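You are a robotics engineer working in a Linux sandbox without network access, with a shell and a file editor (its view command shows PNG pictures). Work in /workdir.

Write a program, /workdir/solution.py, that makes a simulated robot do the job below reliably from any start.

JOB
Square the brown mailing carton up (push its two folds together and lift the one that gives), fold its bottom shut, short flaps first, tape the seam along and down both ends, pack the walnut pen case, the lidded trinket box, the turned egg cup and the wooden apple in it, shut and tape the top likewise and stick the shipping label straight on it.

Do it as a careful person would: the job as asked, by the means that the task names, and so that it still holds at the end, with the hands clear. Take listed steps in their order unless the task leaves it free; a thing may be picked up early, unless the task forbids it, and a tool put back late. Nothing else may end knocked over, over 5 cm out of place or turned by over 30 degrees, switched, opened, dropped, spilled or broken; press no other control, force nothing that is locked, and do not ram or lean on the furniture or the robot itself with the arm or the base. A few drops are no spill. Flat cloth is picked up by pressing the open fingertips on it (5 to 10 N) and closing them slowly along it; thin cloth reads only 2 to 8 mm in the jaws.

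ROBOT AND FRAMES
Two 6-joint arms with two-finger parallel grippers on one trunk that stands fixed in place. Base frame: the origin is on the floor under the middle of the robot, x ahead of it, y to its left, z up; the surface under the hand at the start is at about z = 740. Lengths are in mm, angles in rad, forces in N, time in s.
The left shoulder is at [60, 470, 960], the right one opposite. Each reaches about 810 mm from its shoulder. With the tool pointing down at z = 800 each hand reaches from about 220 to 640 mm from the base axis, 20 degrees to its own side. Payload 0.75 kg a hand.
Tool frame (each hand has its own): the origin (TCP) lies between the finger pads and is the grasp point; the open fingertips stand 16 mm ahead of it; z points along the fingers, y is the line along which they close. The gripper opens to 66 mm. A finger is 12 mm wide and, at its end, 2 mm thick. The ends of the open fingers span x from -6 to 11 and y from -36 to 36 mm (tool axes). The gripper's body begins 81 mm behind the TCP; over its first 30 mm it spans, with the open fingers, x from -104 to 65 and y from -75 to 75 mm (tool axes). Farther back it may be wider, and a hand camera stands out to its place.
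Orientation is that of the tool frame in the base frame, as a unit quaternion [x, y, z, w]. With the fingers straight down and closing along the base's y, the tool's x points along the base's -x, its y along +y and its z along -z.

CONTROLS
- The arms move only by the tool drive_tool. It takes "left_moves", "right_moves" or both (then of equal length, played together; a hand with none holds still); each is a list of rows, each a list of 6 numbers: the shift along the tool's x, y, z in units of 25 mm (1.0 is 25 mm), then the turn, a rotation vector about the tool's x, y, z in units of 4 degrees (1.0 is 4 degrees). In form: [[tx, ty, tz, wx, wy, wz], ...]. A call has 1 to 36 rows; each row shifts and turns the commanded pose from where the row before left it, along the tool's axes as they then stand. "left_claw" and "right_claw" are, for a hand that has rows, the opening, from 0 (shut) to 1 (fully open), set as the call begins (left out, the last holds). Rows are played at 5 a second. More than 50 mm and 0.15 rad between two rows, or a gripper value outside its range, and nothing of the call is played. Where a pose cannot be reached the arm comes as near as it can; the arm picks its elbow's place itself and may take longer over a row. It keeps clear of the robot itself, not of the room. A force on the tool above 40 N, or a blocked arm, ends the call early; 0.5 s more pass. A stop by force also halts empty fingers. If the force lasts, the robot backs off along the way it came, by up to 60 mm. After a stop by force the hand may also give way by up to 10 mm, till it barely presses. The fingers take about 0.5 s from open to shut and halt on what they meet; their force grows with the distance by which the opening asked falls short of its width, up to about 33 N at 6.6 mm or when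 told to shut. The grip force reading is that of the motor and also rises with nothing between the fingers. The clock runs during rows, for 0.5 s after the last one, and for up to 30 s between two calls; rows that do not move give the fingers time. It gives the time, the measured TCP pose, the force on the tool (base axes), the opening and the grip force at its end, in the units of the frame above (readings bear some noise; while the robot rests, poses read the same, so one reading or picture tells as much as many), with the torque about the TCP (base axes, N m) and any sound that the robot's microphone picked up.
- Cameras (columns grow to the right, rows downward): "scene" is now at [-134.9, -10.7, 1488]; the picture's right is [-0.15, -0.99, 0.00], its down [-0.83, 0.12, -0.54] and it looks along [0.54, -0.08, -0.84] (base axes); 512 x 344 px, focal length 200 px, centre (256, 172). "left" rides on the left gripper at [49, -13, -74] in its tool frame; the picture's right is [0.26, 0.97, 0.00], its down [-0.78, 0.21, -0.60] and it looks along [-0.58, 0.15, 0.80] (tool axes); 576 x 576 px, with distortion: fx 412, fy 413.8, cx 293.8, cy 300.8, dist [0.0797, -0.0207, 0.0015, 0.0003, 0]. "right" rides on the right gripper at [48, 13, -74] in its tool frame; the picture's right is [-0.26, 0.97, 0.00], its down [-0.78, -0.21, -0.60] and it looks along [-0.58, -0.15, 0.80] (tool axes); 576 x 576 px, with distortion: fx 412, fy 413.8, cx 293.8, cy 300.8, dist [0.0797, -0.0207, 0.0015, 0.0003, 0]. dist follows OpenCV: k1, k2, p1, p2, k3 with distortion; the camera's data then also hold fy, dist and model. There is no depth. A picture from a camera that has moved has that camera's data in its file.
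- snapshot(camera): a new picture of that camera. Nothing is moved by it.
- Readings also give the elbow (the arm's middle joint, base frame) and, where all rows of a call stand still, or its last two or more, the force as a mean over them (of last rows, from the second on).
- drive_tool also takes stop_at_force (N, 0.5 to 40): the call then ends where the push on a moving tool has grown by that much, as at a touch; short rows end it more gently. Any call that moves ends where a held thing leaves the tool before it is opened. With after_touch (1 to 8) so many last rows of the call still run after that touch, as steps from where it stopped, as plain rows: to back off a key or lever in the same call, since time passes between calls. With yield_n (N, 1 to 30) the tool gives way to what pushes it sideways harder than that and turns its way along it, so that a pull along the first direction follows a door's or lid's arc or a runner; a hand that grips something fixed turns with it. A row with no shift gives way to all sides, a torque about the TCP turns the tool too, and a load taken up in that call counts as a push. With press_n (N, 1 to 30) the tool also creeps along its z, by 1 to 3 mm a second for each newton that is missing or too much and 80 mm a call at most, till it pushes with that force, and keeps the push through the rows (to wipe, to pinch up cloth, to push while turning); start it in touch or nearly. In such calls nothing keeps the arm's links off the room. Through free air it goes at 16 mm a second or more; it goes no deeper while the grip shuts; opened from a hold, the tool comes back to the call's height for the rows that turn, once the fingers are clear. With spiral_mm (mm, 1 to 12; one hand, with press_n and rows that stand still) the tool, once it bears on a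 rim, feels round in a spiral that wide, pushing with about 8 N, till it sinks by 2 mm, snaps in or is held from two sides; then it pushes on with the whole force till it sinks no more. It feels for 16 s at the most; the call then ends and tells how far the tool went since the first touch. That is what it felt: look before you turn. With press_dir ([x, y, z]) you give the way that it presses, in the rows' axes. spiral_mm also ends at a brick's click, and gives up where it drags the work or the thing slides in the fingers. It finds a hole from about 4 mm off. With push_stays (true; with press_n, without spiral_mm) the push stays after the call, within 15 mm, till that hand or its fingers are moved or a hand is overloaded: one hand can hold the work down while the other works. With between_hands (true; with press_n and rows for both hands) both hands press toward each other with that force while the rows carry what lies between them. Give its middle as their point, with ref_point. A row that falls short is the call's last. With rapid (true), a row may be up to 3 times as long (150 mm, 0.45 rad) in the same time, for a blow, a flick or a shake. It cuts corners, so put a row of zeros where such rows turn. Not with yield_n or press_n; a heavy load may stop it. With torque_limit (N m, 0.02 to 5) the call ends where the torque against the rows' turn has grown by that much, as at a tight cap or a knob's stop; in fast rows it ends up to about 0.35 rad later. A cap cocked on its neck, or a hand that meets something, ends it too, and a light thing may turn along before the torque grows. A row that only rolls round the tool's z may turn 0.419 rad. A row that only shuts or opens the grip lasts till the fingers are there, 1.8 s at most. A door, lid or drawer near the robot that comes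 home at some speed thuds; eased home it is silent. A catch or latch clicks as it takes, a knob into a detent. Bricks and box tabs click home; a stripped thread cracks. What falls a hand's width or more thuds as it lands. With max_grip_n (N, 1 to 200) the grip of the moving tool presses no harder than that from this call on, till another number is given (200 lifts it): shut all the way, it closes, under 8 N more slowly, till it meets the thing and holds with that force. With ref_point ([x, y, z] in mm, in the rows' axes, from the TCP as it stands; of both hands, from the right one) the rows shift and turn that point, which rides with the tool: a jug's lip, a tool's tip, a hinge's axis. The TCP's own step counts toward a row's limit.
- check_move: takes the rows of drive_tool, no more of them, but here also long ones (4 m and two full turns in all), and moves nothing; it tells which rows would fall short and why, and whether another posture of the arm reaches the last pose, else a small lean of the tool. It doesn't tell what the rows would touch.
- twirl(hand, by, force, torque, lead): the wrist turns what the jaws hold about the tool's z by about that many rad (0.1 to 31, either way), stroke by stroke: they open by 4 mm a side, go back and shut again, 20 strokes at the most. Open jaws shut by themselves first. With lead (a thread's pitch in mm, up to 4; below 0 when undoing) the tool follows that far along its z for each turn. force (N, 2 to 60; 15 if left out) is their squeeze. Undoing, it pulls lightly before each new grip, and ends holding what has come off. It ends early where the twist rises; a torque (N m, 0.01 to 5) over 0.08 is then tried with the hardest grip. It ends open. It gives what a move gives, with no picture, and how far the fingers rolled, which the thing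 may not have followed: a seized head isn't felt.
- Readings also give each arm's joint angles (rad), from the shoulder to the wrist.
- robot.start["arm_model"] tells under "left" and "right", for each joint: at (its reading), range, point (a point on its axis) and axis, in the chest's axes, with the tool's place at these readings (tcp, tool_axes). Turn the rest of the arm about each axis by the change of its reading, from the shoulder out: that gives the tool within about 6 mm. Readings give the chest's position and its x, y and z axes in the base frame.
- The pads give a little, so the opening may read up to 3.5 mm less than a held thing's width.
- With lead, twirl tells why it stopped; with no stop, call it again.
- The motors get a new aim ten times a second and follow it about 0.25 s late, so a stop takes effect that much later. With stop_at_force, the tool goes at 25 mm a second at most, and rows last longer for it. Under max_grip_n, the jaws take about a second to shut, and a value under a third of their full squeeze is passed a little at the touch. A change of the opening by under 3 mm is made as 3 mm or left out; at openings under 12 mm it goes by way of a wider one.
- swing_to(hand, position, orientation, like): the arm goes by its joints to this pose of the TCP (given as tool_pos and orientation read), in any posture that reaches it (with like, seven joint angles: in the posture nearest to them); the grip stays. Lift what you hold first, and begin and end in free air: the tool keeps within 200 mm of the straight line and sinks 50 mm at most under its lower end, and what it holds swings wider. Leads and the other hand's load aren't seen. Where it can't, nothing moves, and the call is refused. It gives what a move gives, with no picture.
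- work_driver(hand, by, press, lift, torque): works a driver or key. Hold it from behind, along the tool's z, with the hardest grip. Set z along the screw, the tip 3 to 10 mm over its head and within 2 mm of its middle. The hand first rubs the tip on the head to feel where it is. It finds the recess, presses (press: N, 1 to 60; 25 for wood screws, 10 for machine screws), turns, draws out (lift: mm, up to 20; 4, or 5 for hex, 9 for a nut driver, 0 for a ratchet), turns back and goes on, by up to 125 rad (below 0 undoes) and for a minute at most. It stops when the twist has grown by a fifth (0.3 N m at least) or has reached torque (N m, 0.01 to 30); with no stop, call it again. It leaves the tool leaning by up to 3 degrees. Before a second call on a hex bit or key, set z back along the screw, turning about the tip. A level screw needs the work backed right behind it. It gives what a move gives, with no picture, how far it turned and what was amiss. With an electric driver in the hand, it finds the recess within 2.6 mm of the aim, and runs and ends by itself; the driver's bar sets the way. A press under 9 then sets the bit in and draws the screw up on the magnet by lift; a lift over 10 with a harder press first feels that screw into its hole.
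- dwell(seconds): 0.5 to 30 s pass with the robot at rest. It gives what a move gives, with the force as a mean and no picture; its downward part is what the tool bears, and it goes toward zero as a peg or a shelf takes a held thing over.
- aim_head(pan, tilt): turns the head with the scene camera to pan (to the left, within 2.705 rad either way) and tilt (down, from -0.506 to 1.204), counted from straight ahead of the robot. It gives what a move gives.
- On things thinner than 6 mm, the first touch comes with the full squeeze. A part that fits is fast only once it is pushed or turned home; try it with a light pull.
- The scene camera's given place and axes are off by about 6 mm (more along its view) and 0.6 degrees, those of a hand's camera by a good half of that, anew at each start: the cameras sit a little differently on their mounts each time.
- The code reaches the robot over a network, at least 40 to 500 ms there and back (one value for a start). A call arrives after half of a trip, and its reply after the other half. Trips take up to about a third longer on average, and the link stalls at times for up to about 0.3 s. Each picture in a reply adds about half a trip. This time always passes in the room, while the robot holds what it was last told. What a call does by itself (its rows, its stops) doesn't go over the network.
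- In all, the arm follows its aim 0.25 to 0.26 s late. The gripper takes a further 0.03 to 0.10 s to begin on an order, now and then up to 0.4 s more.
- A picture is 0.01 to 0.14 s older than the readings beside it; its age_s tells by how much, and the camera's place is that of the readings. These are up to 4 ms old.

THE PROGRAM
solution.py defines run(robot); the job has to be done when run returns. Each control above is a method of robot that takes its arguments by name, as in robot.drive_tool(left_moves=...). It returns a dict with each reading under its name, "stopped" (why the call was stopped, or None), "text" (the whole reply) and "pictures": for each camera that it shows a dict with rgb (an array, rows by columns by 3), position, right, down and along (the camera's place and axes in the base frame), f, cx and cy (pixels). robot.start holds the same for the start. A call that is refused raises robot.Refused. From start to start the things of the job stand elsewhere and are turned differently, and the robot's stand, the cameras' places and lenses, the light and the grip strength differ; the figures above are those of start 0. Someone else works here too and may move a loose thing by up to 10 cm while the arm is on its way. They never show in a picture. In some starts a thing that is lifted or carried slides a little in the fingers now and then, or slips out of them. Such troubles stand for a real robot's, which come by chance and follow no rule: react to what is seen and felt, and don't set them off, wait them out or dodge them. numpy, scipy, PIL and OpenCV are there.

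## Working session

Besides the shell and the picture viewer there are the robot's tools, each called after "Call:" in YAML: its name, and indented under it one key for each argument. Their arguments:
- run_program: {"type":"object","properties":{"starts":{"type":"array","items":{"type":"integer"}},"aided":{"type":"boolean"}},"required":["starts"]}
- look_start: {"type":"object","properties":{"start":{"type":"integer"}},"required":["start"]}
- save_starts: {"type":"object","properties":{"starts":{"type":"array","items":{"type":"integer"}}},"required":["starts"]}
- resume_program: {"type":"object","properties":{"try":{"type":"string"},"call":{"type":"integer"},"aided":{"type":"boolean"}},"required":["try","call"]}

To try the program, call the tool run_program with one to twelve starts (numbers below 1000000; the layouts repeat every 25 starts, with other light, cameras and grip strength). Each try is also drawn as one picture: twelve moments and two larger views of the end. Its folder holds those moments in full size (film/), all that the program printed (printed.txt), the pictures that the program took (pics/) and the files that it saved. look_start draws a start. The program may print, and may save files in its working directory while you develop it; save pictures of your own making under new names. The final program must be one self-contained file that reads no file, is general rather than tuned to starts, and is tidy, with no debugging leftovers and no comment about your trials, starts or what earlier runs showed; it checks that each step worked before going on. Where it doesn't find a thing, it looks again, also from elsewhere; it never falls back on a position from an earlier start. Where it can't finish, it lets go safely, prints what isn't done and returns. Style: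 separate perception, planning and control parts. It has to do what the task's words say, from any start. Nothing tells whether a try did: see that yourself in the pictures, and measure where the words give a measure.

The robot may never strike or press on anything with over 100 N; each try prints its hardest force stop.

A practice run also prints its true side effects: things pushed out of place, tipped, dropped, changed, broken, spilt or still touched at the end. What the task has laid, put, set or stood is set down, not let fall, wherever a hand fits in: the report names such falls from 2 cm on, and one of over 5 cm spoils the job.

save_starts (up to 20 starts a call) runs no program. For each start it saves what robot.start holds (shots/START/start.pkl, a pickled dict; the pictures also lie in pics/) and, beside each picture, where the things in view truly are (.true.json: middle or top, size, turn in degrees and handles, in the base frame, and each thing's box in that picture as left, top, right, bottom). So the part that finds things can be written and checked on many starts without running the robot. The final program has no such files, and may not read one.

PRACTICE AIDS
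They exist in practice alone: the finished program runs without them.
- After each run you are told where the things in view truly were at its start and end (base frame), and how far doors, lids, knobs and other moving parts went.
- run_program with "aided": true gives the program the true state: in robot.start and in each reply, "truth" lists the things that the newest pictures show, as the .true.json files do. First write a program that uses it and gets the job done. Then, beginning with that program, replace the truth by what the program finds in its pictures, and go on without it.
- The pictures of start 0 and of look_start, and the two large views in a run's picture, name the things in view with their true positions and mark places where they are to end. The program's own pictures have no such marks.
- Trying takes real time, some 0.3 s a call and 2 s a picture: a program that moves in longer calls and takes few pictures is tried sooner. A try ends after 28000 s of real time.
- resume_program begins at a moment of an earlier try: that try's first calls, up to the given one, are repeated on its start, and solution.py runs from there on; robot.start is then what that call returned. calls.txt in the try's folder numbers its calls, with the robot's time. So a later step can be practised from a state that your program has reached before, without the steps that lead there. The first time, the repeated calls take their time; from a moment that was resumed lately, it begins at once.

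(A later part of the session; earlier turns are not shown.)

```bash
cd /workdir; cat src/30_camera.py src/32_calibration.py src/34_finding.py
```

```text
# ======================================================================================
# Perception: cameras and outlines
# ======================================================================================


class View:
    """A picture with the pose of its camera (x right, y down, z along the view). gains balance
    the camera's colours; hidden marks the pixels that aren't to be trusted."""

    def __init__(self, picture, hand=None, motor=None, gains=1.0):
        self.rgb = np.asarray(picture["rgb"])
        self.hand, self.motor = hand, motor
        u, _, v = np.linalg.svd(np.column_stack([picture[k] for k in ("right", "down", "along")]))
        self.pose = Pose(picture["position"], u @ v)
        self.focal = np.array([picture["f"], picture.get("fy", picture["f"])], float)
        self.centre = np.array([picture["cx"], picture["cy"]]) - 0.5
        self.dist = np.array(picture.get("dist", np.zeros(5)), float)
        self.size = np.array(self.rgb.shape[1::-1])
        self.hidden = np.zeros(self.rgb.shape[:2], np.uint8)
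        self.balance(gains)

    def balance(self, gains):
        self.smooth = cv2.GaussianBlur((self.rgb * gains).astype(np.float32), (0, 0), 0.7)
        red, green, blue = cv2.split(self.smooth)
        total = red + green + blue + 20
        self.warmth, self.greenness = (red - blue) / total, (green - (red + blue) / 2) / total
        self.brightness = total / 395

    def likeness(self, colour):
        """An image that is positive where the picture has that colour."""
        warm, green, bright = self.warmth, self.greenness, self.brightness
        return {"card": lambda: (warm - 0.075) / 0.1,
                "table": lambda: -(warm + 0.02) / 0.04,
                "red": lambda: np.minimum((-green - 0.07) / 0.08, (warm - 0.14) / 0.1),
                "tape": lambda: np.minimum((warm - 0.2) / 0.08, (green + 0.3) / 0.1),
                "purple": lambda: np.minimum((-green - 0.04) / 0.04, (0.2 - warm) / 0.06),
                "orange": lambda: np.minimum((warm - 0.15) / 0.1, (green + 0.08) / 0.04),
                "walnut": lambda: np.minimum((warm - 0.03) / 0.08, (green + 0.05) / 0.03),
                "pale": lambda: np.minimum.reduce([(warm - 0.035) / 0.05, (0.2 - warm) / 0.05,
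                                                   (green + 0.02) / 0.03, (bright - 0.6) / 0.2]),
                "white": lambda: np.minimum((bright - 1.15) / 0.5, (0.1 - warm) / 0.05)}[colour]()

    def hide(self, balls):
        """Marks what balls (x, y, z, radius) cover as hidden."""
        local = (balls[:, :3] - self.pose.p) @ self.pose.R
        distance = np.linalg.norm(local, axis=1)
        ahead = local[:, 2] > 0.35 * distance
        radii = self.focal[0] * balls[ahead, 3] * distance[ahead] / local[ahead, 2] ** 2 + 2
        for pixel, radius in zip(self.project(balls[ahead, :3]), radii):
            cv2.circle(self.hidden, tuple(np.round(pixel).astype(int).tolist()), int(radius), 1, -1)

    def hide_fingers(self, tool, gap):
        """Marks the fingers of the hand that carries the camera as hidden."""
        for side in (-1, 1):
            pixels = self.project(tool((FINGER + Y * gap / 2) * [1, side, 1]))
            self.hidden |= filled(self.hidden.shape, [pixels])

    def project(self, points, pose=None):
        pose = pose or self.pose
        local = (np.asarray(points, float) - pose.p) @ pose.R
        xy = np.clip(local[..., :2] / np.maximum(local[..., 2:], 1.0), -3, 3)
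        x, y = xy[..., 0], xy[..., 1]
        k1, k2, p1, p2, _ = self.dist
        r = np.minimum(x * x + y * y, 2.0)
        gain = 1 + k1 * r + k2 * r * r
        bent = np.stack([x * gain + 2 * p1 * x * y + p2 * (r + 2 * x * x),
                         y * gain + p1 * (r + 2 * y * y) + 2 * p2 * x * y], axis=-1)
        return bent * self.focal + self.centre

    def rays(self, pixels):
        pixels = np.asarray(pixels, float)
        flat = ((pixels - self.centre) / self.focal).reshape(-1, 1, 2)
        xy = cv2.undistortPoints(flat, np.eye(3), self.dist).reshape(pixels.shape)
        return np.concatenate([xy, np.ones_like(xy[..., :1])], axis=-1) @ self.pose.R.T

    def at_height(self, pixels, z):
        rays = self.rays(pixels)
        return self.pose.p + rays * ((z - self.pose.p[2]) / rays[..., 2:])

    def holds(self, pixels, margin=0):
        return np.all((pixels >= margin) & (pixels <= self.size - 1 - margin), axis=-1)

    def sample(self, image, pixels):
        pixels = np.asarray(pixels, np.float32)
        grid = pixels.reshape(-1, 1, 2) if pixels.ndim == 2 else pixels
        values = cv2.remap(image, grid, None, cv2.INTER_LINEAR, borderMode=cv2.BORDER_REPLICATE)
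        return values[:, 0] if pixels.ndim == 2 else values

    def covered(self, solids):
        """The mask of the pixels that convex solids (arrays of points) cover."""
        ahead = [points[self.ahead(points)] for points in solids]
        return filled(self.hidden.shape, [self.project(points) for points in ahead if len(points)])

    def ahead(self, points):
        """The indices of a solid's points that lie before the camera; of a box, all or none."""
        indices = np.flatnonzero((points - self.pose.p) @ self.pose.R[:, 2] > 20)
        return indices[:len(indices) * (len(indices) >= 8)]

    def from_above(self, image, z, low, high, cell):
        """The image as it lies on the plane at height z, rows along x, and where it is seen."""
        x, y = np.meshgrid(np.arange(low[0], high[0], cell), np.arange(low[1], high[1], cell),
                           indexing="ij")
        points = np.stack([x, y, np.full_like(x, z)], axis=-1)
        pixels = self.project(points)
        seen = self.holds(pixels) & ((points - self.pose.p) @ self.pose.R[:, 2] > 20)
        return self.sample(image, pixels), seen & (self.sample(self.hidden, pixels) == 0)


def filled(shape, point_sets):
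    """A mask with the convex hull of each set of pixels filled."""
    mask = np.zeros(shape, np.uint8)
    for pixels in point_sets:
        cv2.fillConvexPoly(mask, cv2.convexHull(np.round(pixels * 8).astype(np.int32)), 1, shift=3)
    return mask


class Outline:
    """Points on the common outline of convex solids in one view, and where the picture has
    them. Points that are hidden, or that lie in the mask avoid, are left out."""

    def __init__(self, view, solids, avoid=0):
        self.view, corners, rows, middles = view, np.concatenate(solids), [], []
        step, first = 2.5 if view.hand is None else 7.0, 0
        for points in solids:
            ahead = view.ahead(points)
            if len(ahead):
                local = (points[ahead] - view.pose.p) @ view.pose.R
                flat = (local[:, :2] / local[:, 2:] * view.focal).astype(np.float32)
                hull = cv2.convexHull(flat, returnPoints=False).ravel()
                lengths = np.linalg.norm(flat[hull] - flat[np.roll(hull, 1)], axis=1)
                counts = np.minimum(np.diff(np.round(np.r_[0, np.cumsum(lengths)] / step)), 60).astype(int)
                for i, j, count in zip(ahead[hull], ahead[np.roll(hull, 1)], counts):
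                    rows += [(first + i, first + j, (n + 0.5) / count) for n in range(count)]
                    middles += [points.mean(axis=0)] * count
            first += len(points)
        self.rows = np.array(rows).reshape(-1, 3)
        self.pixels = self.normals = np.zeros((0, 2))
        if rows:
            points = self.points(solids)
            self.pixels = view.project(points)
            ahead = points + 0.01 * np.subtract(*corners[self.rows[:, :2].astype(int).T])
            normals = (view.project(ahead) - self.pixels)[:, ::-1] * [1, -1]
            normals *= np.sign(np.sum((self.pixels - view.project(middles)) * normals, axis=1))[:, None]
            self.normals = normals / (np.linalg.norm(normals, axis=1)[:, None] + 1e-9)
            taken = view.covered([thickened(points) for points in solids]) | view.hidden | avoid
            free = view.holds(self.pixels, 4)
            for distance in (1.7, 0.6 * step + 1, step + 1):
                free &= view.sample(taken, np.round(self.pixels + distance * self.normals)) == 0
            self.keep(free)
        self.expected = len(self.rows)

    def keep(self, chosen):
        self.rows, self.pixels = self.rows[chosen], self.pixels[chosen]
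        self.normals = self.normals[chosen]

    def points(self, solids):
        corners, share = np.concatenate(solids), self.rows[:, 2:]
        first, second = self.rows[:, :2].astype(int).T
        return corners[first] * (1 - share) + corners[second] * share

    def snap(self, image, reach, inside=0.0, outside=0.0):
        """Moves each point to the image's step within reach; drops those that have none."""
        if len(self.rows):
            self.pixels, found = find_steps(self.view, image, self.pixels, self.normals, reach,
                                            inside, outside)
            self.keep(found)
        return self

    def misses(self, solids, camera=None):
        gap = self.view.project(self.points(solids), camera) - self.pixels
        return np.sum(gap * self.normals, axis=1)


def thickened(points):
    """A box's corners with more points along its edges, which the lens bends."""
    if len(points) != 8:
        return points
    first, second = points[np.array(BOX_EDGES).T]
    return np.concatenate([first + (second - first) * share for share in np.linspace(0, 1, 4)])


def find_steps(view, image, pixels, normals, reach, inside, outside):
    """Along each normal, the steepest fall from above inside to below outside."""
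    pace = 0.25 if view.hand is None else 0.5
    steps = np.arange(-reach - 8 * pace, reach + 8.01 * pace, pace)
    values = view.sample(image, pixels[:, None] + steps[None, :, None] * normals[:, None])
    fall = values[:, 6:-10] - values[:, 10:-6]
    score = np.where((values[:, :-16] > inside) & (values[:, 16:] < outside), fall, 0)
    best, each = score.argmax(axis=1), np.arange(len(pixels))
    found = (score[each, best] > 0.15) & (best > 0) & (best < fall.shape[1] - 1)
    best = np.clip(best, 1, fall.shape[1] - 2)
    before, at, after = (fall[each, best + k] for k in (-1, 0, 1))
    fine = np.clip(0.5 * (before - after) / np.minimum(before - 2 * at + after, -1e-6), -1, 1)
    return pixels + normals * (steps[8:-8][best] + pace * fine)[:, None], found


def robust_fit(misses, start, spread, scale, centre=None, rounds=4):
    """Gauss-Newton fit that discounts misses beyond scale, with a prior of the given spread."""
    x, spread = np.array(start, float), np.asarray(spread, float)
    centre = x.copy() if centre is None else centre
    for _ in range(rounds):
        r = misses(x)
        J = np.column_stack([(misses(x + 1e-3 * step) - r) * 1e3 for step in np.diag(spread)])
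        weight = 1 / (1 + (r / scale) ** 2)
        information = J.T @ (J * weight[:, None]) + np.eye(len(x)) * 4
        x -= spread * np.linalg.solve(information, J.T @ (r * weight) + 4 * (x - centre) / spread)
    return x, 2 * spread * np.sqrt(np.diag(np.linalg.inv(information)))


# ======================================================================================
# Perception: the cameras' and the arms' errors, as measured against the flat carton
# ======================================================================================

CARD_COLOUR = np.array([161.0, 127.0, 87.5])


def colour_gains(views, flat):
    """The gains that give the flat carton its known colour in a camera's views."""
    spots = flat([[x, y, 8] for x in range(-80, 221, 20) for y in range(-100, 101, 20)])
    colours = []
    for view in views:
        pixels = view.project(spots)
        pixels = pixels[view.holds(pixels) & (view.sample(view.hidden, pixels) == 0)]
        if len(pixels):
            colours.append(view.sample(view.rgb.astype(np.float32), pixels))
    return CARD_COLOUR / np.median(np.concatenate(colours), axis=0)


def head_error(view, flat):
    """The head camera's true pose, relative to the one that it is said to have."""
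    said, boxes, x = view.pose, flat(FLAT_BOXES), np.zeros(6)

    def error(x):
        return Pose(x[:3], turn(x[3:]))

    for reach in (7, 4, 2, 2):
        outline = Outline(view, boxes).snap(view.likeness("card"), reach)
        x, _ = robust_fit(lambda x: outline.misses(boxes, said @ error(x)), x,
                          [5, 5, 6] + [0.6 * DEG] * 3, reach / 4, np.zeros(6))
        view.pose = said @ error(x)
    return error(x)


def lock_on(view, boxes):
    """The boxes' outline in a view whose camera may be off by some degrees, or None."""
    guess = view.pose
    x, spread = np.zeros(6), np.array([15.0] * 3 + [0.06] * 3)

    def camera(x):
        return Pose(guess.p + x[:3], turn(x[3:]) @ guess.R)

    for reach in (70, 50, 30, 15, 8, 4, 3):
        outline = Outline(view, boxes).snap(view.likeness("card"), reach, -0.15, -1.1)
        if len(outline.rows) < 40:
            break
        x, _ = robust_fit(lambda x: outline.misses(boxes, camera(x)), x, spread, reach / 4,
                          np.zeros(6))
        view.pose = camera(x)
    view.pose = guess
    if len(outline.rows) < 60 or np.median(np.abs(outline.misses(boxes, camera(x)))) > 0.7:
        return None
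    return outline


ERROR_SPREAD = np.r_[np.array([1.0, 0.5, 0.5, 3.0, 1.0, 4.0]) * DEG, [4.0] * 3, [0.3 * DEG] * 3]


class Fingertips:
    """The outline of a hand's open fingertips in its own camera, which tells how that is mounted."""

    EDGES = (([-0.8, 33, 16], [8.4, 33, 16]), ([8.4, 33, 16], [15.9, 33, -4]),
             ([-0.8, 32.6, 16], [-7.8, 34.4, -4]))

    def __init__(self, views):
        self.view, self.hand = views[0], views[0].hand
        ends = np.array([np.array(edge) * [1, side, 1] for side in (-1, 1) for edge in self.EDGES])
        shares = np.linspace(0.15, 0.85, 9)[None, :, None]
        self.points = (ends[:, :1] * (1 - shares) + ends[:, 1:] * shares).reshape(-1, 3)
        ahead = self.points + 0.01 * np.repeat(ends[:, 1] - ends[:, 0], 9, axis=0)
        inner = self.points * [0, 1.1, 1] + [4, 0, -8]
        brightest = np.max([view.smooth.max(axis=2) for view in views], axis=0)
        probe = Arm(self.hand)
        core = self.view.project([[4, -40, -6], [4, 40, -6]], probe.mount)
        level = np.median(self.view.sample(brightest, core))
        dark = np.clip(1 - (brightest - level) / (0.45 * level + 10), -1, 1).astype(np.float32)

        def misses(mount_errors):
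            probe.errors[6:] = mount_errors
            return self.misses(probe)

        for reach in (28, 16, 8, 4, 3):
            pixels = self.view.project(self.points, probe.mount)
            along = self.view.project(ahead, probe.mount) - pixels
            normals = along[:, ::-1] * [1, -1] / np.linalg.norm(along, axis=1)[:, None]
            outward = pixels - self.view.project(inner, probe.mount)
            self.normals = normals * np.sign(np.sum(outward * normals, axis=1))[:, None]
            self.pixels, self.found = find_steps(self.view, dark, pixels, self.normals, reach, 0.3, -0.2)
            misses(robust_fit(misses, probe.errors[6:], ERROR_SPREAD[6:], reach / 4, np.zeros(6))[0])

    def misses(self, arm):
        gap = self.view.project(self.points, arm.mount) - self.pixels
        return np.sum(gap * self.normals, axis=1) * self.found


def calibrate(arms, outlines, fingertips, carton):
    """Fits both arms' errors and the flat carton's pose to outlines from the hand cameras.
    Returns that pose and each outline's median miss in pixels."""

    def each(x):
        arms["left"].errors, arms["right"].errors = x[:12], x[12:24]
        boxes = on_table(*x[24:])(FLAT_BOXES)
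        return ([o.misses(boxes, camera_pose(arms[o.view.hand], o.view.motor)) for o in outlines]
                + [tips.misses(arms[tips.hand]) for tips in fingertips])

    x = np.r_[arms["left"].errors, arms["right"].errors, carton.p[:2], carton.yaw]
    centre, spread = np.r_[np.zeros(24), x[24:]], np.r_[ERROR_SPREAD, ERROR_SPREAD, 30, 30, 0.1]
    for scale in (30, 4, 1):
        x, _ = robust_fit(lambda x: np.concatenate(each(x)), x, spread, scale, centre, rounds=2)
    return on_table(*x[24:]), [np.median(np.abs(miss)) for miss in each(x)]


def camera_pose(arm, motor):
    return arm.tool(motor + arm.offsets) @ arm.mount


# ======================================================================================
# Perception: finding things
# ======================================================================================

WORK_AREA = np.array([[120.0, -850.0], [760.0, 520.0]])


def placed_looks(looks, pose):
    return {colour: [pose(points) for points in solids] for colour, solids in looks.items()}


def mean_under(image, mask):
    """The image's mean under the mask, for each place of that."""
    return cv2.matchTemplate(image, np.float32(mask / max(mask.sum(), 1)), cv2.TM_CCORR)


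def search(view, looks, guess, yaws, area, avoid, least_seen=0.6):
    """Yields, best first, the poses at which looks match the picture, and how well (up to 1). They
    differ from guess by a shift within area and a turn about the vertical by one of yaws. What
    is hidden doesn't count against a pose, as long as the share least_seen is in view."""
    points = guess(np.concatenate(sum(looks.values(), [])))
    z, extent = points[:, 2].mean(), np.linalg.norm(points - guess.p, axis=1).max()
    cell = np.clip(extent / 30, 2.0, 5.0)
    half = int((1.5 * extent + 20) / cell)
    low, high = np.array(area[0]) - half * cell, np.array(area[1]) + half * cell
    blocked, seen = view.from_above(avoid, z, low, high, cell)
    seen = np.float32(seen & (blocked == 0))
    layers = {colour: seen * view.from_above(np.clip(2 * view.likeness(colour), -1, 1), z, low, high, cell)[0]
              for colour in looks}
    rim, matches = np.ones((2 * int(9 / cell) + 1,) * 2, np.uint8), []
    for yaw in yaws:
        match = 0
        for colour, solids in placed_looks(looks, Pose(guess.p, rz(yaw) @ guess.R)).items():
            rays = [points - view.pose.p for points in solids]
            shadows = [view.pose.p + ray * (z - view.pose.p[2]) / np.minimum(ray[:, 2:], -1) for ray in rays]
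            inside = filled((2 * half + 1,) * 2, [(s - guess.p)[:, 1::-1] / cell + half for s in shadows])
            around = cv2.dilate(inside, rim, iterations=2) - cv2.dilate(inside, np.ones((3, 3)))
            within, without = (mean_under(layers[colour], mask)
                               / np.maximum(mean_under(seen, mask), least_seen) ** 0.7 for mask in (inside, around))
            match += np.minimum((within - without) / 2, np.minimum(within, -without) + 0.25) / len(looks)
        matches.append(match)
    best, turns = np.max(matches, axis=0), np.argmax(matches, axis=0)
    while best.max() > -1:
        peak = np.unravel_index(best.argmax(), best.shape)
        yield Pose([*(area[0] + cell * np.array(peak)), guess.p[2]], rz(yaws[turns[peak]]) @ guess.R), best[peak]
        cv2.circle(best, (int(peak[1]), int(peak[0])), int(extent / cell), -1.0, -1)


def fit_outlines(views, model, start, spread, slack, others=()):
    """Fits the numbers x, of which model(x) gives looks, to the views. slack (mm) is how far
    the first guess may be off; others are solids whose neighbourhood is left out. Returns x,
    its uncertainty, and the share of the expected outline that was found in place."""
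    start, avoid = np.r_[start, 0.0], [view.covered(others) for view in views]
    images, x = [{colour: view.likeness(colour) for colour in model(start[:-1])} for view in views], start
    for reach in (slack, slack / 2, slack / 4, 0):
        looks, outlines = model(x[:-1]), []
        middle = np.concatenate(sum(looks.values(), [])).mean(axis=0)
        for view, image, mask in zip(views, images, avoid):
            pixels = reach * view.focal[0] / np.linalg.norm(middle - view.pose.p) + (4 if view.hand else 2)
            noise = max(pixels / 4, 1.5 if view.hand else 0.5)
            outlines += [(Outline(view, solids, mask).snap(image[colour], pixels), colour, noise)
                         for colour, solids in looks.items()]

        def misses(x):    # the last number is how much the head's blur shrinks an outline
            looks = model(x[:-1])
            return np.concatenate([(o.misses(looks[colour]) - x[-1] * (o.view.hand is None)) / noise
                                   for o, colour, noise in outlines])

        x, error = robust_fit(misses, x, [*spread, 1.0], 1.0, start, rounds=3)
    expected = sum(outline.expected for outline, _, _ in outlines)
    return x[:-1], error[:-1], np.sum(np.abs(misses(x)) < 2) / max(expected, 8)


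def near(pose, distance):
    return pose.p[:2] + [[-distance], [distance]]


def find_on_table(view, looks, symmetry, guess=None, others=(), facing=0.0):
    """The pose of something that stands on the table, or None. It is sought near guess, if
    that is given, else all over the table, turned by at most a right angle from facing."""

    def fitted(pose):
        x, error, found = fit_outlines([view], lambda x: placed_looks(looks, on_table(*x)), [*pose.p[:2], pose.yaw],
                                       [15, 15, 0.15 if symmetry else 1e-6], 8, others)
        return (on_table(*x), found) if found > 0.3 and max(error[:2]) < 5 else (pose, 0.0)

    step, avoid, finds = 6 * DEG * bool(symmetry), view.covered(others), [(0.0, None)]
    if guess is None:
        guess, area, steps, least_seen = on_table(450, -150, facing), WORK_AREA, np.arange(-15, 15), 0.8
    else:
        unmoved, found = fitted(guess)
        if found > 0.6:
            return unmoved
        area, steps, least_seen = near(guess, 130), np.arange(-8, 9), 0.4
    for rough, match in itertools.islice(search(view, looks, guess, np.unique(steps * step), area, avoid, least_seen), 6):
        if match > 0.2:
            pose, match = next(search(view, looks, rough, np.unique(np.arange(-2, 3) * step / 2), near(rough, 20),
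                                      avoid, least_seen), (rough, 0))
            pose, found = fitted(pose)
            finds.append((match + found / 2, pose))
    merit, pose = max(finds, key=lambda find: find[0])
    return pose if merit > (1.05 if area is WORK_AREA else 0.8) else None


def fit_held(views, looks, tool, held, others=()):
    """The pose on the tool of a thing that may have slid or turned between the fingers, or None."""

    def changed(x):
        return held.turned(x[2] * Y, FINGERTIP * Z).shifted([x[0], 0, x[1]])

    fits = [fit_outlines(views, lambda x: placed_looks(looks, tool @ changed(x)), [0, slid, turned * DEG],
                         [6, 12, 0.25], 6, others) for slid in (0, 12) for turned in range(-56, 33, 8)]
    x, error, found = max(fits, key=lambda fit: fit[2])
    return changed(x) if found > 0.42 and max(error[:2]) < 3 else None


def fit_carton(views, carton, others=(), loose=(), slack=16.0):
    """The carton as the views show it, near the given one, or None. Of its flaps, the loose
    ones may stand at other angles, and so may its walls as long as neither end is shut."""

    def changed(x):
        flaps = carton.flaps.copy()
        flaps[0, list(loose)] = x[4:]
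        return Carton(Pose([*x[:2], carton.pose.p[2]], rz(x[2]) @ carton.pose.R), x[3], flaps).resting()

    start = np.r_[carton.pose.p[:2], 0, carton.lean, carton.flaps[0, list(loose)]]
    shears = carton.lean > 2 * FLAT_LEAN and carton.flaps[:, 0].max() < 80 * DEG
    spread = [slack, slack, 0.15, 0.008 * slack if shears else 1e-6] + [0.3] * len(loose)
    x, error, found = fit_outlines(views, lambda x: {"card": list(changed(x).boxes())}, start, spread,
                                   slack, others)
    return changed(x) if found > 0.55 and max(error[:2]) < 4 else None


def find_carton(view, carton, others=()):
    """The carton, shaped and resting like the given one but up to a hand's length from it."""
    looks = {"card": list(carton.placed(Pose()).boxes())}
    pose, match = next(search(view, looks, carton.pose, np.arange(-8, 9) * 5 * DEG, near(carton.pose, 150),
                              view.covered(others)), (None, 0))
    return carton.placed(pose) if match > 0.4 else None


def find_table(view):
    """The corners (x, y) of the blue table top."""
    low, cell = np.array([100.0, -1000.0]), 8.0
    layer, seen = view.from_above(view.likeness("table"), TABLE, low, [900, 700], cell)
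    blue = cv2.morphologyEx(((layer > 0) & seen).astype(np.uint8), cv2.MORPH_OPEN, np.ones((3, 3)))
    count, labels, stats, _ = cv2.connectedComponentsWithStats(blue)
    large = [k for k in range(1, count) if stats[k, cv2.CC_STAT_AREA] > 0.15 * stats[1:, cv2.CC_STAT_AREA].max()]
    if not large:
        raise Failed("the table isn't to be seen")
    return cv2.boxPoints(cv2.minAreaRect((low + cell * np.argwhere(np.isin(labels, large))).astype(np.float32)))


def taped_share(view, carton, points):
    """The share of those points on the carton's seam that the view shows to be more orange than
    the card on both sides, or None if it shows too few of them."""
    pixels = view.project(carton.pose(np.array(points)[:, None] + np.outer([-9, 9, -46, 46], Y)))
    seen = np.all(view.holds(pixels) & (view.sample(view.hidden, pixels) == 0), axis=1)
    warmth = view.sample(view.warmth, pixels)[seen]
    if seen.mean() < 0.5:
        return None
    return np.mean(warmth[:, :2].min(axis=1) > warmth[:, 2:].mean(axis=1) + 0.03)
```

```bash
cd /workdir; cat src/40_paths.py src/42_routes.py src/44_poses.py
```

```text
# ======================================================================================
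# Planning: paths
# ======================================================================================

ROW_TIME = 0.2


def straight_paths(ways, speed, least=1, spin=None):
    """Joint paths, one step a row, for {key: (arm, joints now, poses from the present one on)}.
    All ways have equally many poses and pass them together."""
    paths = {key: [q] for key, (_, q, _) in ways.items()}
    legs = len(next(iter(ways.values()))[2]) - 1
    step, spin = speed * ROW_TIME, spin or min(speed / 1000, 0.12)
    lengths = [max(max(np.array(way[k].apart(way[k + 1])) / [step, spin]) for _, _, way in ways.values())
               for k in range(legs)]
    lengths = np.maximum(lengths, least / legs)
    marks = np.r_[0, np.cumsum(lengths) + 1e-6 * np.arange(1, legs + 1)]
    for mark in np.linspace(0, marks[-1], int(np.ceil(marks[-1])) + 1)[1:]:
        k = min(np.searchsorted(marks, mark) - 1, legs - 1)
        for key, (arm, _, way) in ways.items():
            pose = way[k].toward(way[k + 1], (mark - marks[k]) / (marks[k + 1] - marks[k]))
            q = arm.joints(pose, paths[key][-1])
            if q is None or arm.spare(q) < -0.04 or np.max(np.abs(q - paths[key][-1])) > 0.9:
                raise Failed(f"the {arm.name} arm can't pass {np.round(pose.p)}")
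            paths[key].append(q)
    return {key: path[1:] for key, path in paths.items()}


def joint_path(arm, corners, speed=170.0):
    """A path through sets of joint angles, one step a row, easing in and out."""
    fine = np.concatenate([np.linspace(a, b, 24, endpoint=False) for a, b in zip(corners, corners[1:])]
                          + [corners[-1:]])
    poses = [arm.tool(q) for q in fine]
    steps = [max(*(np.array(a.apart(b)) / [speed * ROW_TIME, min(speed / 1400, 0.125)]), change / 0.14)
             for a, b, change in zip(poses, poses[1:], np.abs(np.diff(fine, axis=0)).max(axis=1))]
    marks = np.r_[0, np.cumsum(np.add(steps, 1e-6))]
    count = int(np.ceil(marks[-1])) + 2
    pace = np.cumsum(np.minimum(1, np.minimum(np.arange(count) + 1, count - np.arange(count)) / 2.5))
    return list(np.column_stack([np.interp(pace / pace[-1] * marks[-1], marks, joint)
                                 for joint in fine.T]))


def looking(arm, eye, target, up, above):
    """The tool pose that puts the hand's camera at eye, with target that angle above the
    picture's middle, where the fingers hide less."""
    pose = Pose(eye, axes(target - eye, np.cross(target - eye, up))) @ arm.mount.inverse()
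    return pose.turned(-above * pose.R[:, 1], eye)


def calibration_postures(arm, middle, count=8):
    """Postures that show the flat carton from many sides and tell most about the arm's errors."""
    rng, probe = np.random.default_rng(0), Arm(arm.name)
    marks = middle + np.array([[x, y, 0] for x in (-110, 110) for y in (-150, 150)])
    options = []
    for _ in range(6000):
        eye = middle + rng.uniform([-250, -400, 230], [150, 400, 450])
        up = rz(rng.uniform(0, 2 * np.pi))[:, 0]
        pose = looking(arm, eye, middle, up, -8 * DEG)
        q = arm.joints(pose)
        if (arm.spare(q) > 0.12 and q[4] > 0.35 and abs(q[3]) < 1.5 and abs(q[5]) < 2.4
                and 930 < pose.p[2] and 250 < pose.p[0] < 600 and pose.R[2, 2] < -0.2
                and 340 < np.linalg.norm(eye - middle) < 540):
            def seen(errors):
                probe.errors = errors
                local = camera_pose(probe, q).inverse()(marks)
                return (local[:, :2] / local[:, 2:]).ravel() * 412

            J = np.column_stack([seen(0.01 * e) - seen(0 * e) for e in np.diag(ERROR_SPREAD)]) * 100
            options.append((q, J.T @ J))
            if len(options) == 80:
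                break
    chosen, information = [], np.eye(12)
    while options and len(chosen) < count:
        best = int(np.argmax([np.linalg.slogdet(information + gain)[1] for _, gain in options]))
        q, gain = options.pop(best)
        chosen.append(q)
        information += gain
    return chosen


def in_turn(start, postures):
    """The postures in an order that keeps the moves between them short."""
    left, ordered = list(postures), [start]
    while left:
        ordered.append(left.pop(int(np.argmin([np.abs(q - ordered[-1]).max() for q in left]))))
    return ordered[1:]


# ======================================================================================
# Planning: keeping clear
# ======================================================================================

# Balls (x, y, z, radius) that cover a finger, counted from its inner face, and the gripper's body.
FINGER_BALLS = np.array([[3.8, 2, 11, 5], [4, 4, 2, 9], [4, 7, -12, 13], [-7, 12, -28, 13],
                         [11, 12, -28, 13], [-15, 16, -45, 15], [15, 16, -45, 15],
                         [-8, 16, -68, 16], [8, 16, -68, 16]])
BODY_BALLS = np.array([[x, y, -92, 18] for x in (-20, 12) for y in (-62, -31, 0, 31, 62)]
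                      + [[x, y, -122, 25] for x in (-81, -53) for y in (-10, 10)]
                      + [[54, -10, -86, 19], [54, 10, -86, 19], [-10, 0, -122, 33],
                         [0, 0, -165, 38], [0, 0, -200, 40]])
FINGERS = 2 * len(FINGER_BALLS)


def balls_in(part):
    """Balls that cover a block."""
    radius = max(part.size.min() * 0.62, 14.0)
    counts = np.ceil(part.size / (1.62 * radius)).astype(int)
    grid = itertools.product(*[((np.arange(n) + 0.5) / n - 0.5) * s for n, s in zip(counts, part.size)])
    centres = part.pose(list(grid))
    return np.column_stack([centres, np.full(len(centres), radius)])


def hand_balls(gap, carried=()):
    """The gripper, and the blocks that it carries, as balls in the tool's frame."""
    finger = FINGER_BALLS + [0, gap / 2, 0, 0]
    return np.concatenate([finger, finger * [1, -1, 1, 1], BODY_BALLS, *map(balls_in, carried)])


def arm_balls(arm, q, balls):
    """The hand's balls and the links' in the room."""
    tool, points, _ = arm.chain(q)
    links = np.r_[np.linspace(points[0], points[2], 6)[2:], np.linspace(points[2], points[3], 8)[1:-1]]
    return np.r_[np.column_stack([tool(balls[:, :3]), balls[:, 3]]),
                 np.column_stack([links, np.full(len(links), 34.0)])]


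def dots(places):
    """Places as balls without a radius."""
    return np.pad(places, ((0, 0), (0, 1)))


def ball_gap(some, others):
    return np.min(cdist(some[:, :3], others[:, :3]) - some[:, 3:] - others[:, 3])


class Room:
    """What has to be kept clear of: blocks, and the balls of an arm."""

    def __init__(self, blocks, other=None):
        self.centres = np.array([part.pose.p for part in blocks])
        self.turns = np.array([part.pose.R for part in blocks])
        self.halves = np.array([part.size / 2 for part in blocks])
        self.rounding = np.array([[part.rounding] for part in blocks])
        self.other = other

    def clearance(self, balls):
        local = (balls[None, :, :3] - self.centres[:, None]) @ self.turns
        beyond = np.abs(local) - self.halves[:, None]
        x, y, z = beyond[..., 0] + self.rounding, beyond[..., 1] + self.rounding, beyond[..., 2]
        side = np.hypot(np.maximum(x, 0), np.maximum(y, 0)) + np.minimum(np.maximum(x, y), 0) - self.rounding
        distance = np.hypot(np.maximum(side, 0), np.maximum(z, 0)) + np.minimum(np.maximum(side, z), 0)
        least = np.min(distance - balls[:, 3])
        if self.other is not None:
            least = min(least, ball_gap(balls, self.other) - 10)
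        return least


def plan_route(arm, balls, start, goal, room, upright=None, margin=22.0):
    """Sets of joint angles from start to goal between which the arm keeps clear, and keeps the
    direction upright (in the tool's frame) pointing up."""
    reach = np.array([600, 600, 450, 250, 250, 150.0])

    def clearance(q):
        if upright is not None and arm.tool(q).R[2] @ upright < np.cos(35 * DEG):
            return -100.0
        return room.clearance(arm_balls(arm, q, balls))

    def length(corners):
        return sum(np.linalg.norm((b - a) * reach) for a, b in zip(corners, corners[1:]))

    ends = [(q, clearance(q) - 2) for q in (start, goal)]

    def free(a, b):
        count = int(length([a, b]) / 14) + 2
        for k in sorted(range(1, count + 1), key=lambda k: (k < count, -(k & -k))):
            q = a + (b - a) * k / count
            if clearance(q) < min(margin, *[room + 0.1 * length([q, end]) for end, room in ends]):
                return False
        return True

    def ways_out(q):
        tool = arm.tool(q)
        for back, up in ((0, 0), (50, 0), (0, 70), (60, 60), (0, 150), (120, 0), (50, 170), (30, 260)):
            out = arm.joints(tool.backed(back).shifted(Z * up), q)
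            if back + up == 0:
                yield [q]
            elif arm.spare(out) > 0 and out[4] * np.sign(q[4]) > 0.2 and free(q, out):
                yield [q, out]

    def shortened(corners):
        kept = [0]
        while kept[-1] < len(corners) - 1:
            kept.append(next(k for k in range(len(corners) - 1, 0, -1)
                             if k == kept[-1] + 1 or free(corners[kept[-1]], corners[k])))
        return [corners[k] for k in kept]

    if free(start, goal):
        return [start, goal]
    trees = [list(ways_out(start)), list(ways_out(goal))]
    for first, last in sorted(itertools.product(*trees), key=lambda pair: length(pair[0] + pair[1][::-1])):
        if free(first[-1], last[-1]):
            return first + last[::-1]

    # Trees of ways grow from both ends, toward postures chosen by chance, till they meet.
    rng, found = np.random.default_rng(0), []
    for attempt in range(4000):
        tree, opposite = trees if attempt % 2 else trees[::-1]
        spread = np.array([0.5, 0.5, 0.5, 0.9, 0.7, 1.0]) * min(0.5 + attempt / 800, 1.5)
        target = start + (goal - start) * rng.uniform() + spread * rng.normal(size=6) - [0, 0.3, 0, 0, 0, 0]
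        branch = min(tree, key=lambda way: length([way[-1], target]))
        q = branch[-1] + (target - branch[-1]) * min(1, rng.uniform(60, 400) / length([branch[-1], target]))
        if arm.spare(q) > 0.02 and abs(q[4]) > 0.25 and free(branch[-1], q):
            tree.append(branch + [q])
            mate = min(opposite, key=lambda way: length([way[-1], q]))
            if free(q, mate[-1]):
                found.append(shortened((tree[-1] + mate[::-1])[::1 if attempt % 2 else -1]))
        if len(found) >= 5 or found and attempt > 600:
            return min(found, key=length)
    raise Failed(f"the {arm.name} arm finds no clear way to {np.round(arm.tool(goal).p)}")


class Way:
    """Poses that an arm's tool is to pass with the fingers gap apart. start holds the joint
    angles for the first one. room is the least distance (mm) on the way from an obstacle, from
    the end of the arm's reach, or between the gripper's body and the table."""

    def __init__(self, arm, poses, gap, balls, room, cost=0.0, detail=None):
        self.arm, self.poses, self.gap, self.cost, self.detail = arm, poses, gap, cost, detail
        self.start, self.room, self.balls, chosen = None, -1000.0, [], None
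        first = arm.joints(poses[0])
        for penalty in () if first is None else (0, 12):
            path = [other_wrist(first) if penalty else first]
            while len(path) < len(poses) and path[-1] is not None:
                path.append(arm.joints(poses[len(path)], path[-1]))
            if path[-1] is None:
                return
            if len(path) < 2 or np.abs(np.diff(path, axis=0)).max() < 1.3:
                spare = min(200 * min(min(arm.spare(q), abs(q[4]) - 0.15) for q in path), 60)
                if min(spare, 25) - penalty > min(self.room, 25):
                    chosen, self.start, self.room = path, path[0], spare
            if self.room > 13:
                break
        if self.room > 0:
            self.balls = [arm_balls(arm, q, balls) for q in chosen]
            body = np.concatenate([each[FINGERS:FINGERS + len(BODY_BALLS)] for each in self.balls])
            self.room = min(self.room, room.clearance(np.concatenate(self.balls)),
                            np.min(body[:, 2] - body[:, 3]) - TABLE)

    def __getitem__(self, index):
        return self.poses[index]


def best_way(arm, options, gap, room, carried=(), enough=25.0):
    """Of options (cost, poses, detail), the way with the most room for its cost, or None."""
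    best, top, balls = None, -np.inf, hand_balls(gap, carried)
    for cost, poses, detail in options:
        if enough - cost > top:
            way = Way(arm, poses, gap, balls, room, cost, detail)
            if way.room > 0 and min(way.room, enough) - cost > top:
                best, top = way, min(way.room, enough) - cost
    return best
# ======================================================================================
# Planning: where the tool stands against the things (angles in degrees)
# ======================================================================================

WORK = Pose([366, -75, TABLE], rz(-48 * DEG))                    # where both hands reach the carton
TIPPED = Pose([390, -130, TABLE], rz(-68 * DEG) @ rx(-SQUARE))   # where it lies while it is turned over
PARKED = {"left": np.array([0.11, -0.22, 1.5, 0.62, 1.78, -1.48]),       # out of the way, watching the carton
          "right": np.array([-0.4, -0.26, 1.53, 0.57, 2.0, -1.85])}
SIGNS = (1, -1)
SPREAD = np.array([-68, 0, -68, 0])                              # the flaps while the carton is packed
UPRIGHT_GRIPS, ALL_GRIPS = (0, 8, 14, 20, 28), (0, 10, 20, 30, 40, 50)    # tilts of the tool

# The places in the carton, from its floor's middle. The gripper only fits in near the middle,
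# so the last two items stand on the pen case.
SLOTS = {"pen case": (0, -9, 0), "trinket box": (0, 43, 0), "egg cup": (36, -9, 26), "apple": (-34, -9, 26)}


def tip_at(point, R, x=3.8, y=0.0, z=FINGERTIP):
    """The tool pose with orientation R whose spot (x, y, z) lies at point."""
    return Pose(point - R @ [x, y, z], R)


def edge_at(point, R, depth, sign=-1):
    """As tip_at, for the fingers' edge that faces sign * x, depth behind the tips."""
    return tip_at(point, R, 3.8 + sign * (4.6 + 0.36 * depth), z=FINGERTIP - depth)


def stop_pose(place, out, height):
    """The shut fingers on the table, as a stop for the flat carton's left fold."""
    return tip_at(place([-LONG / 2 - 1 - out, -36, height]), place.R @ ry(-30 * DEG) @ axes(-Z, -Y), y=-2)


def fold_pose(place, lean, over=None):
    """The open fingers' edges on the right fold, leaning over it by over."""
    over = np.interp(lean, [10, 60, 78], [10, -5, -10]) if over is None else over
    fold = [LONG / 2 + 1 + SHORT * np.cos(lean * DEG), -10, 4.3 + SHORT * np.sin(lean * DEG)]
    return edge_at(place(fold), place.R @ ry((20 - over) * DEG) @ axes(-Z, X), np.interp(lean, [2, 60], [7, 12]))


def tips_on_flap(carton, k, angle, spot, R, face=-1, y=0.0):
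    """The fingertips on a flap's outer (face -1) or inner face, at spot (along, from the crease)."""
    flap = carton.flap(k, 0, angle * DEG)
    normal = face * flap.R[:, 1]
    room = CARD / 2 + 4.6 * abs(normal @ R[:, 0]) + (0 if y else 2 * abs(normal @ R[:, 1]))
    return tip_at(flap([spot[0], 0, spot[1]]) + room * normal, R, y=y)


def flap_stroke(carton, k, along, stages, toward, y=0.0):
    """Poses that fold a flap in by its outer face, from stages (angle, distance from the crease,
    lean of the tool). toward is the way of the tool's x in the crease's frame."""
    return [tips_on_flap(carton, k, angle, (along, distance),
                         carton.hinge(k).R @ rx(lean * DEG) @ axes(-Z, toward), y=y)
            for angle, distance, lean in stages]


def flap_pinch(carton, k, angle, spot, side, sign):
    """The tips on both faces of a flap, coming from its free edge (side 0) or its +x end (90)."""
    z = ry(side * DEG) @ -Z
    return carton.flap(k, 0, angle * DEG) @ tip_at([spot[0], 0, spot[1]], axes(z, sign * np.cross(Y, z)))


def carry_path(carton, goal, lifts):
    """The carton's poses on its way to goal, its lowest corner lifts above the table meanwhile."""
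    corners = carton.placed(Pose()).boxes().reshape(-1, 3)
    between = [carton.pose.toward(goal.pose, share) for share in np.linspace(0, 1, len(lifts))]
    return ([carton.pose] + [pose.shifted(Z * (TABLE + lift - pose(corners)[:, 2].min()))
                             for pose, lift in zip(between, lifts)] + [goal.pose])


def drawn_back(pose, stages, axis):
    """The pose drawn back and leant about its fingertips, for each of stages (distance, lean)."""
    return [pose.backed(back).turned(axis * lean * DEG, pose.backed(back)(FINGERTIP * Z)) for back, lean in stages]


GUN_GRIP = tip_at(np.array([-40, -17, 13]), axes(-Z, X))     # the tool in the gun's frame


def gun_lift(pose, pull):
    """The lying gun's poses as it is lifted: its handle first, so that it doesn't twist in the
    fingers, while its nose slides nearer by pull."""
    raised = [pose.turned(pose.R[:, 1] * 30 * DEG * share, pose([150, 0, 0]))
              .shifted(-pull * share * pose.R[:, 0]) for share in (0, 0.5, 1)]
    return raised + [raised[-1].shifted(45 * Z)]


def roller_pose(carton, x, z, rise):
    """The gun's pose with its roller at (x, 0, z) of the carton, its handle rise above the carton's -x."""
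    R = carton.pose.R @ ry(rise * DEG) @ axes(-Y, X)
    return Pose(carton.pose([x, 0, z]) - R @ ROLLER, R)


def label_pinch(pose, side, sign):
    """The tips on the end of the label that hangs over its feeder, coming from that side of it."""
    R = ry(28 * DEG) @ rz(side * DEG) @ axes(X, sign * Y)
    return pose @ tip_at(np.array([-30 - abs(side) / 15, 0, FEEDER_TOP]), R)


def label_descent(pose, side, sign):
    """The tool's poses that bring the label's far end down first, then the rest, to pose."""
    length, R = 80 + abs(side) / 15, ry(25 * DEG) @ rz(side * DEG) @ axes(X, sign * Y)
    return [pose @ tip_at(np.array([50 - length * np.cos(a), 0, 2 + length * np.sin(a)]), R)
            for a in np.linspace(40, 3 + abs(side) / 6, 5) * DEG]


def alike(pose, symmetry):
    """The poses in which a thing stands just as in this one."""
    return [pose @ Pose(R=rz(a)) for a in np.arange(0, 2 * np.pi - 1e-6, symmetry or 15 * DEG)]


def grips(thing, tilts):
    """(cost, the tool's pose in the thing's frame) for the ways to hold an item, cheapest first."""
    options = [(0.12 * tilt + 0.12 * abs(along) + (sign < 0) * 0.1,
                tip_at(np.array([along, 0, thing.hold]), ry(sign * tilt * DEG) @ axes(-Z, X),
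                       z=FINGERTIP - thing.depth))
               for tilt in tilts for sign in SIGNS[:1 + (tilt > 0)]
               for along in ((0, 25, -25) if thing.symmetry else (0,))]
    return sorted(options, key=lambda option: option[0])
```

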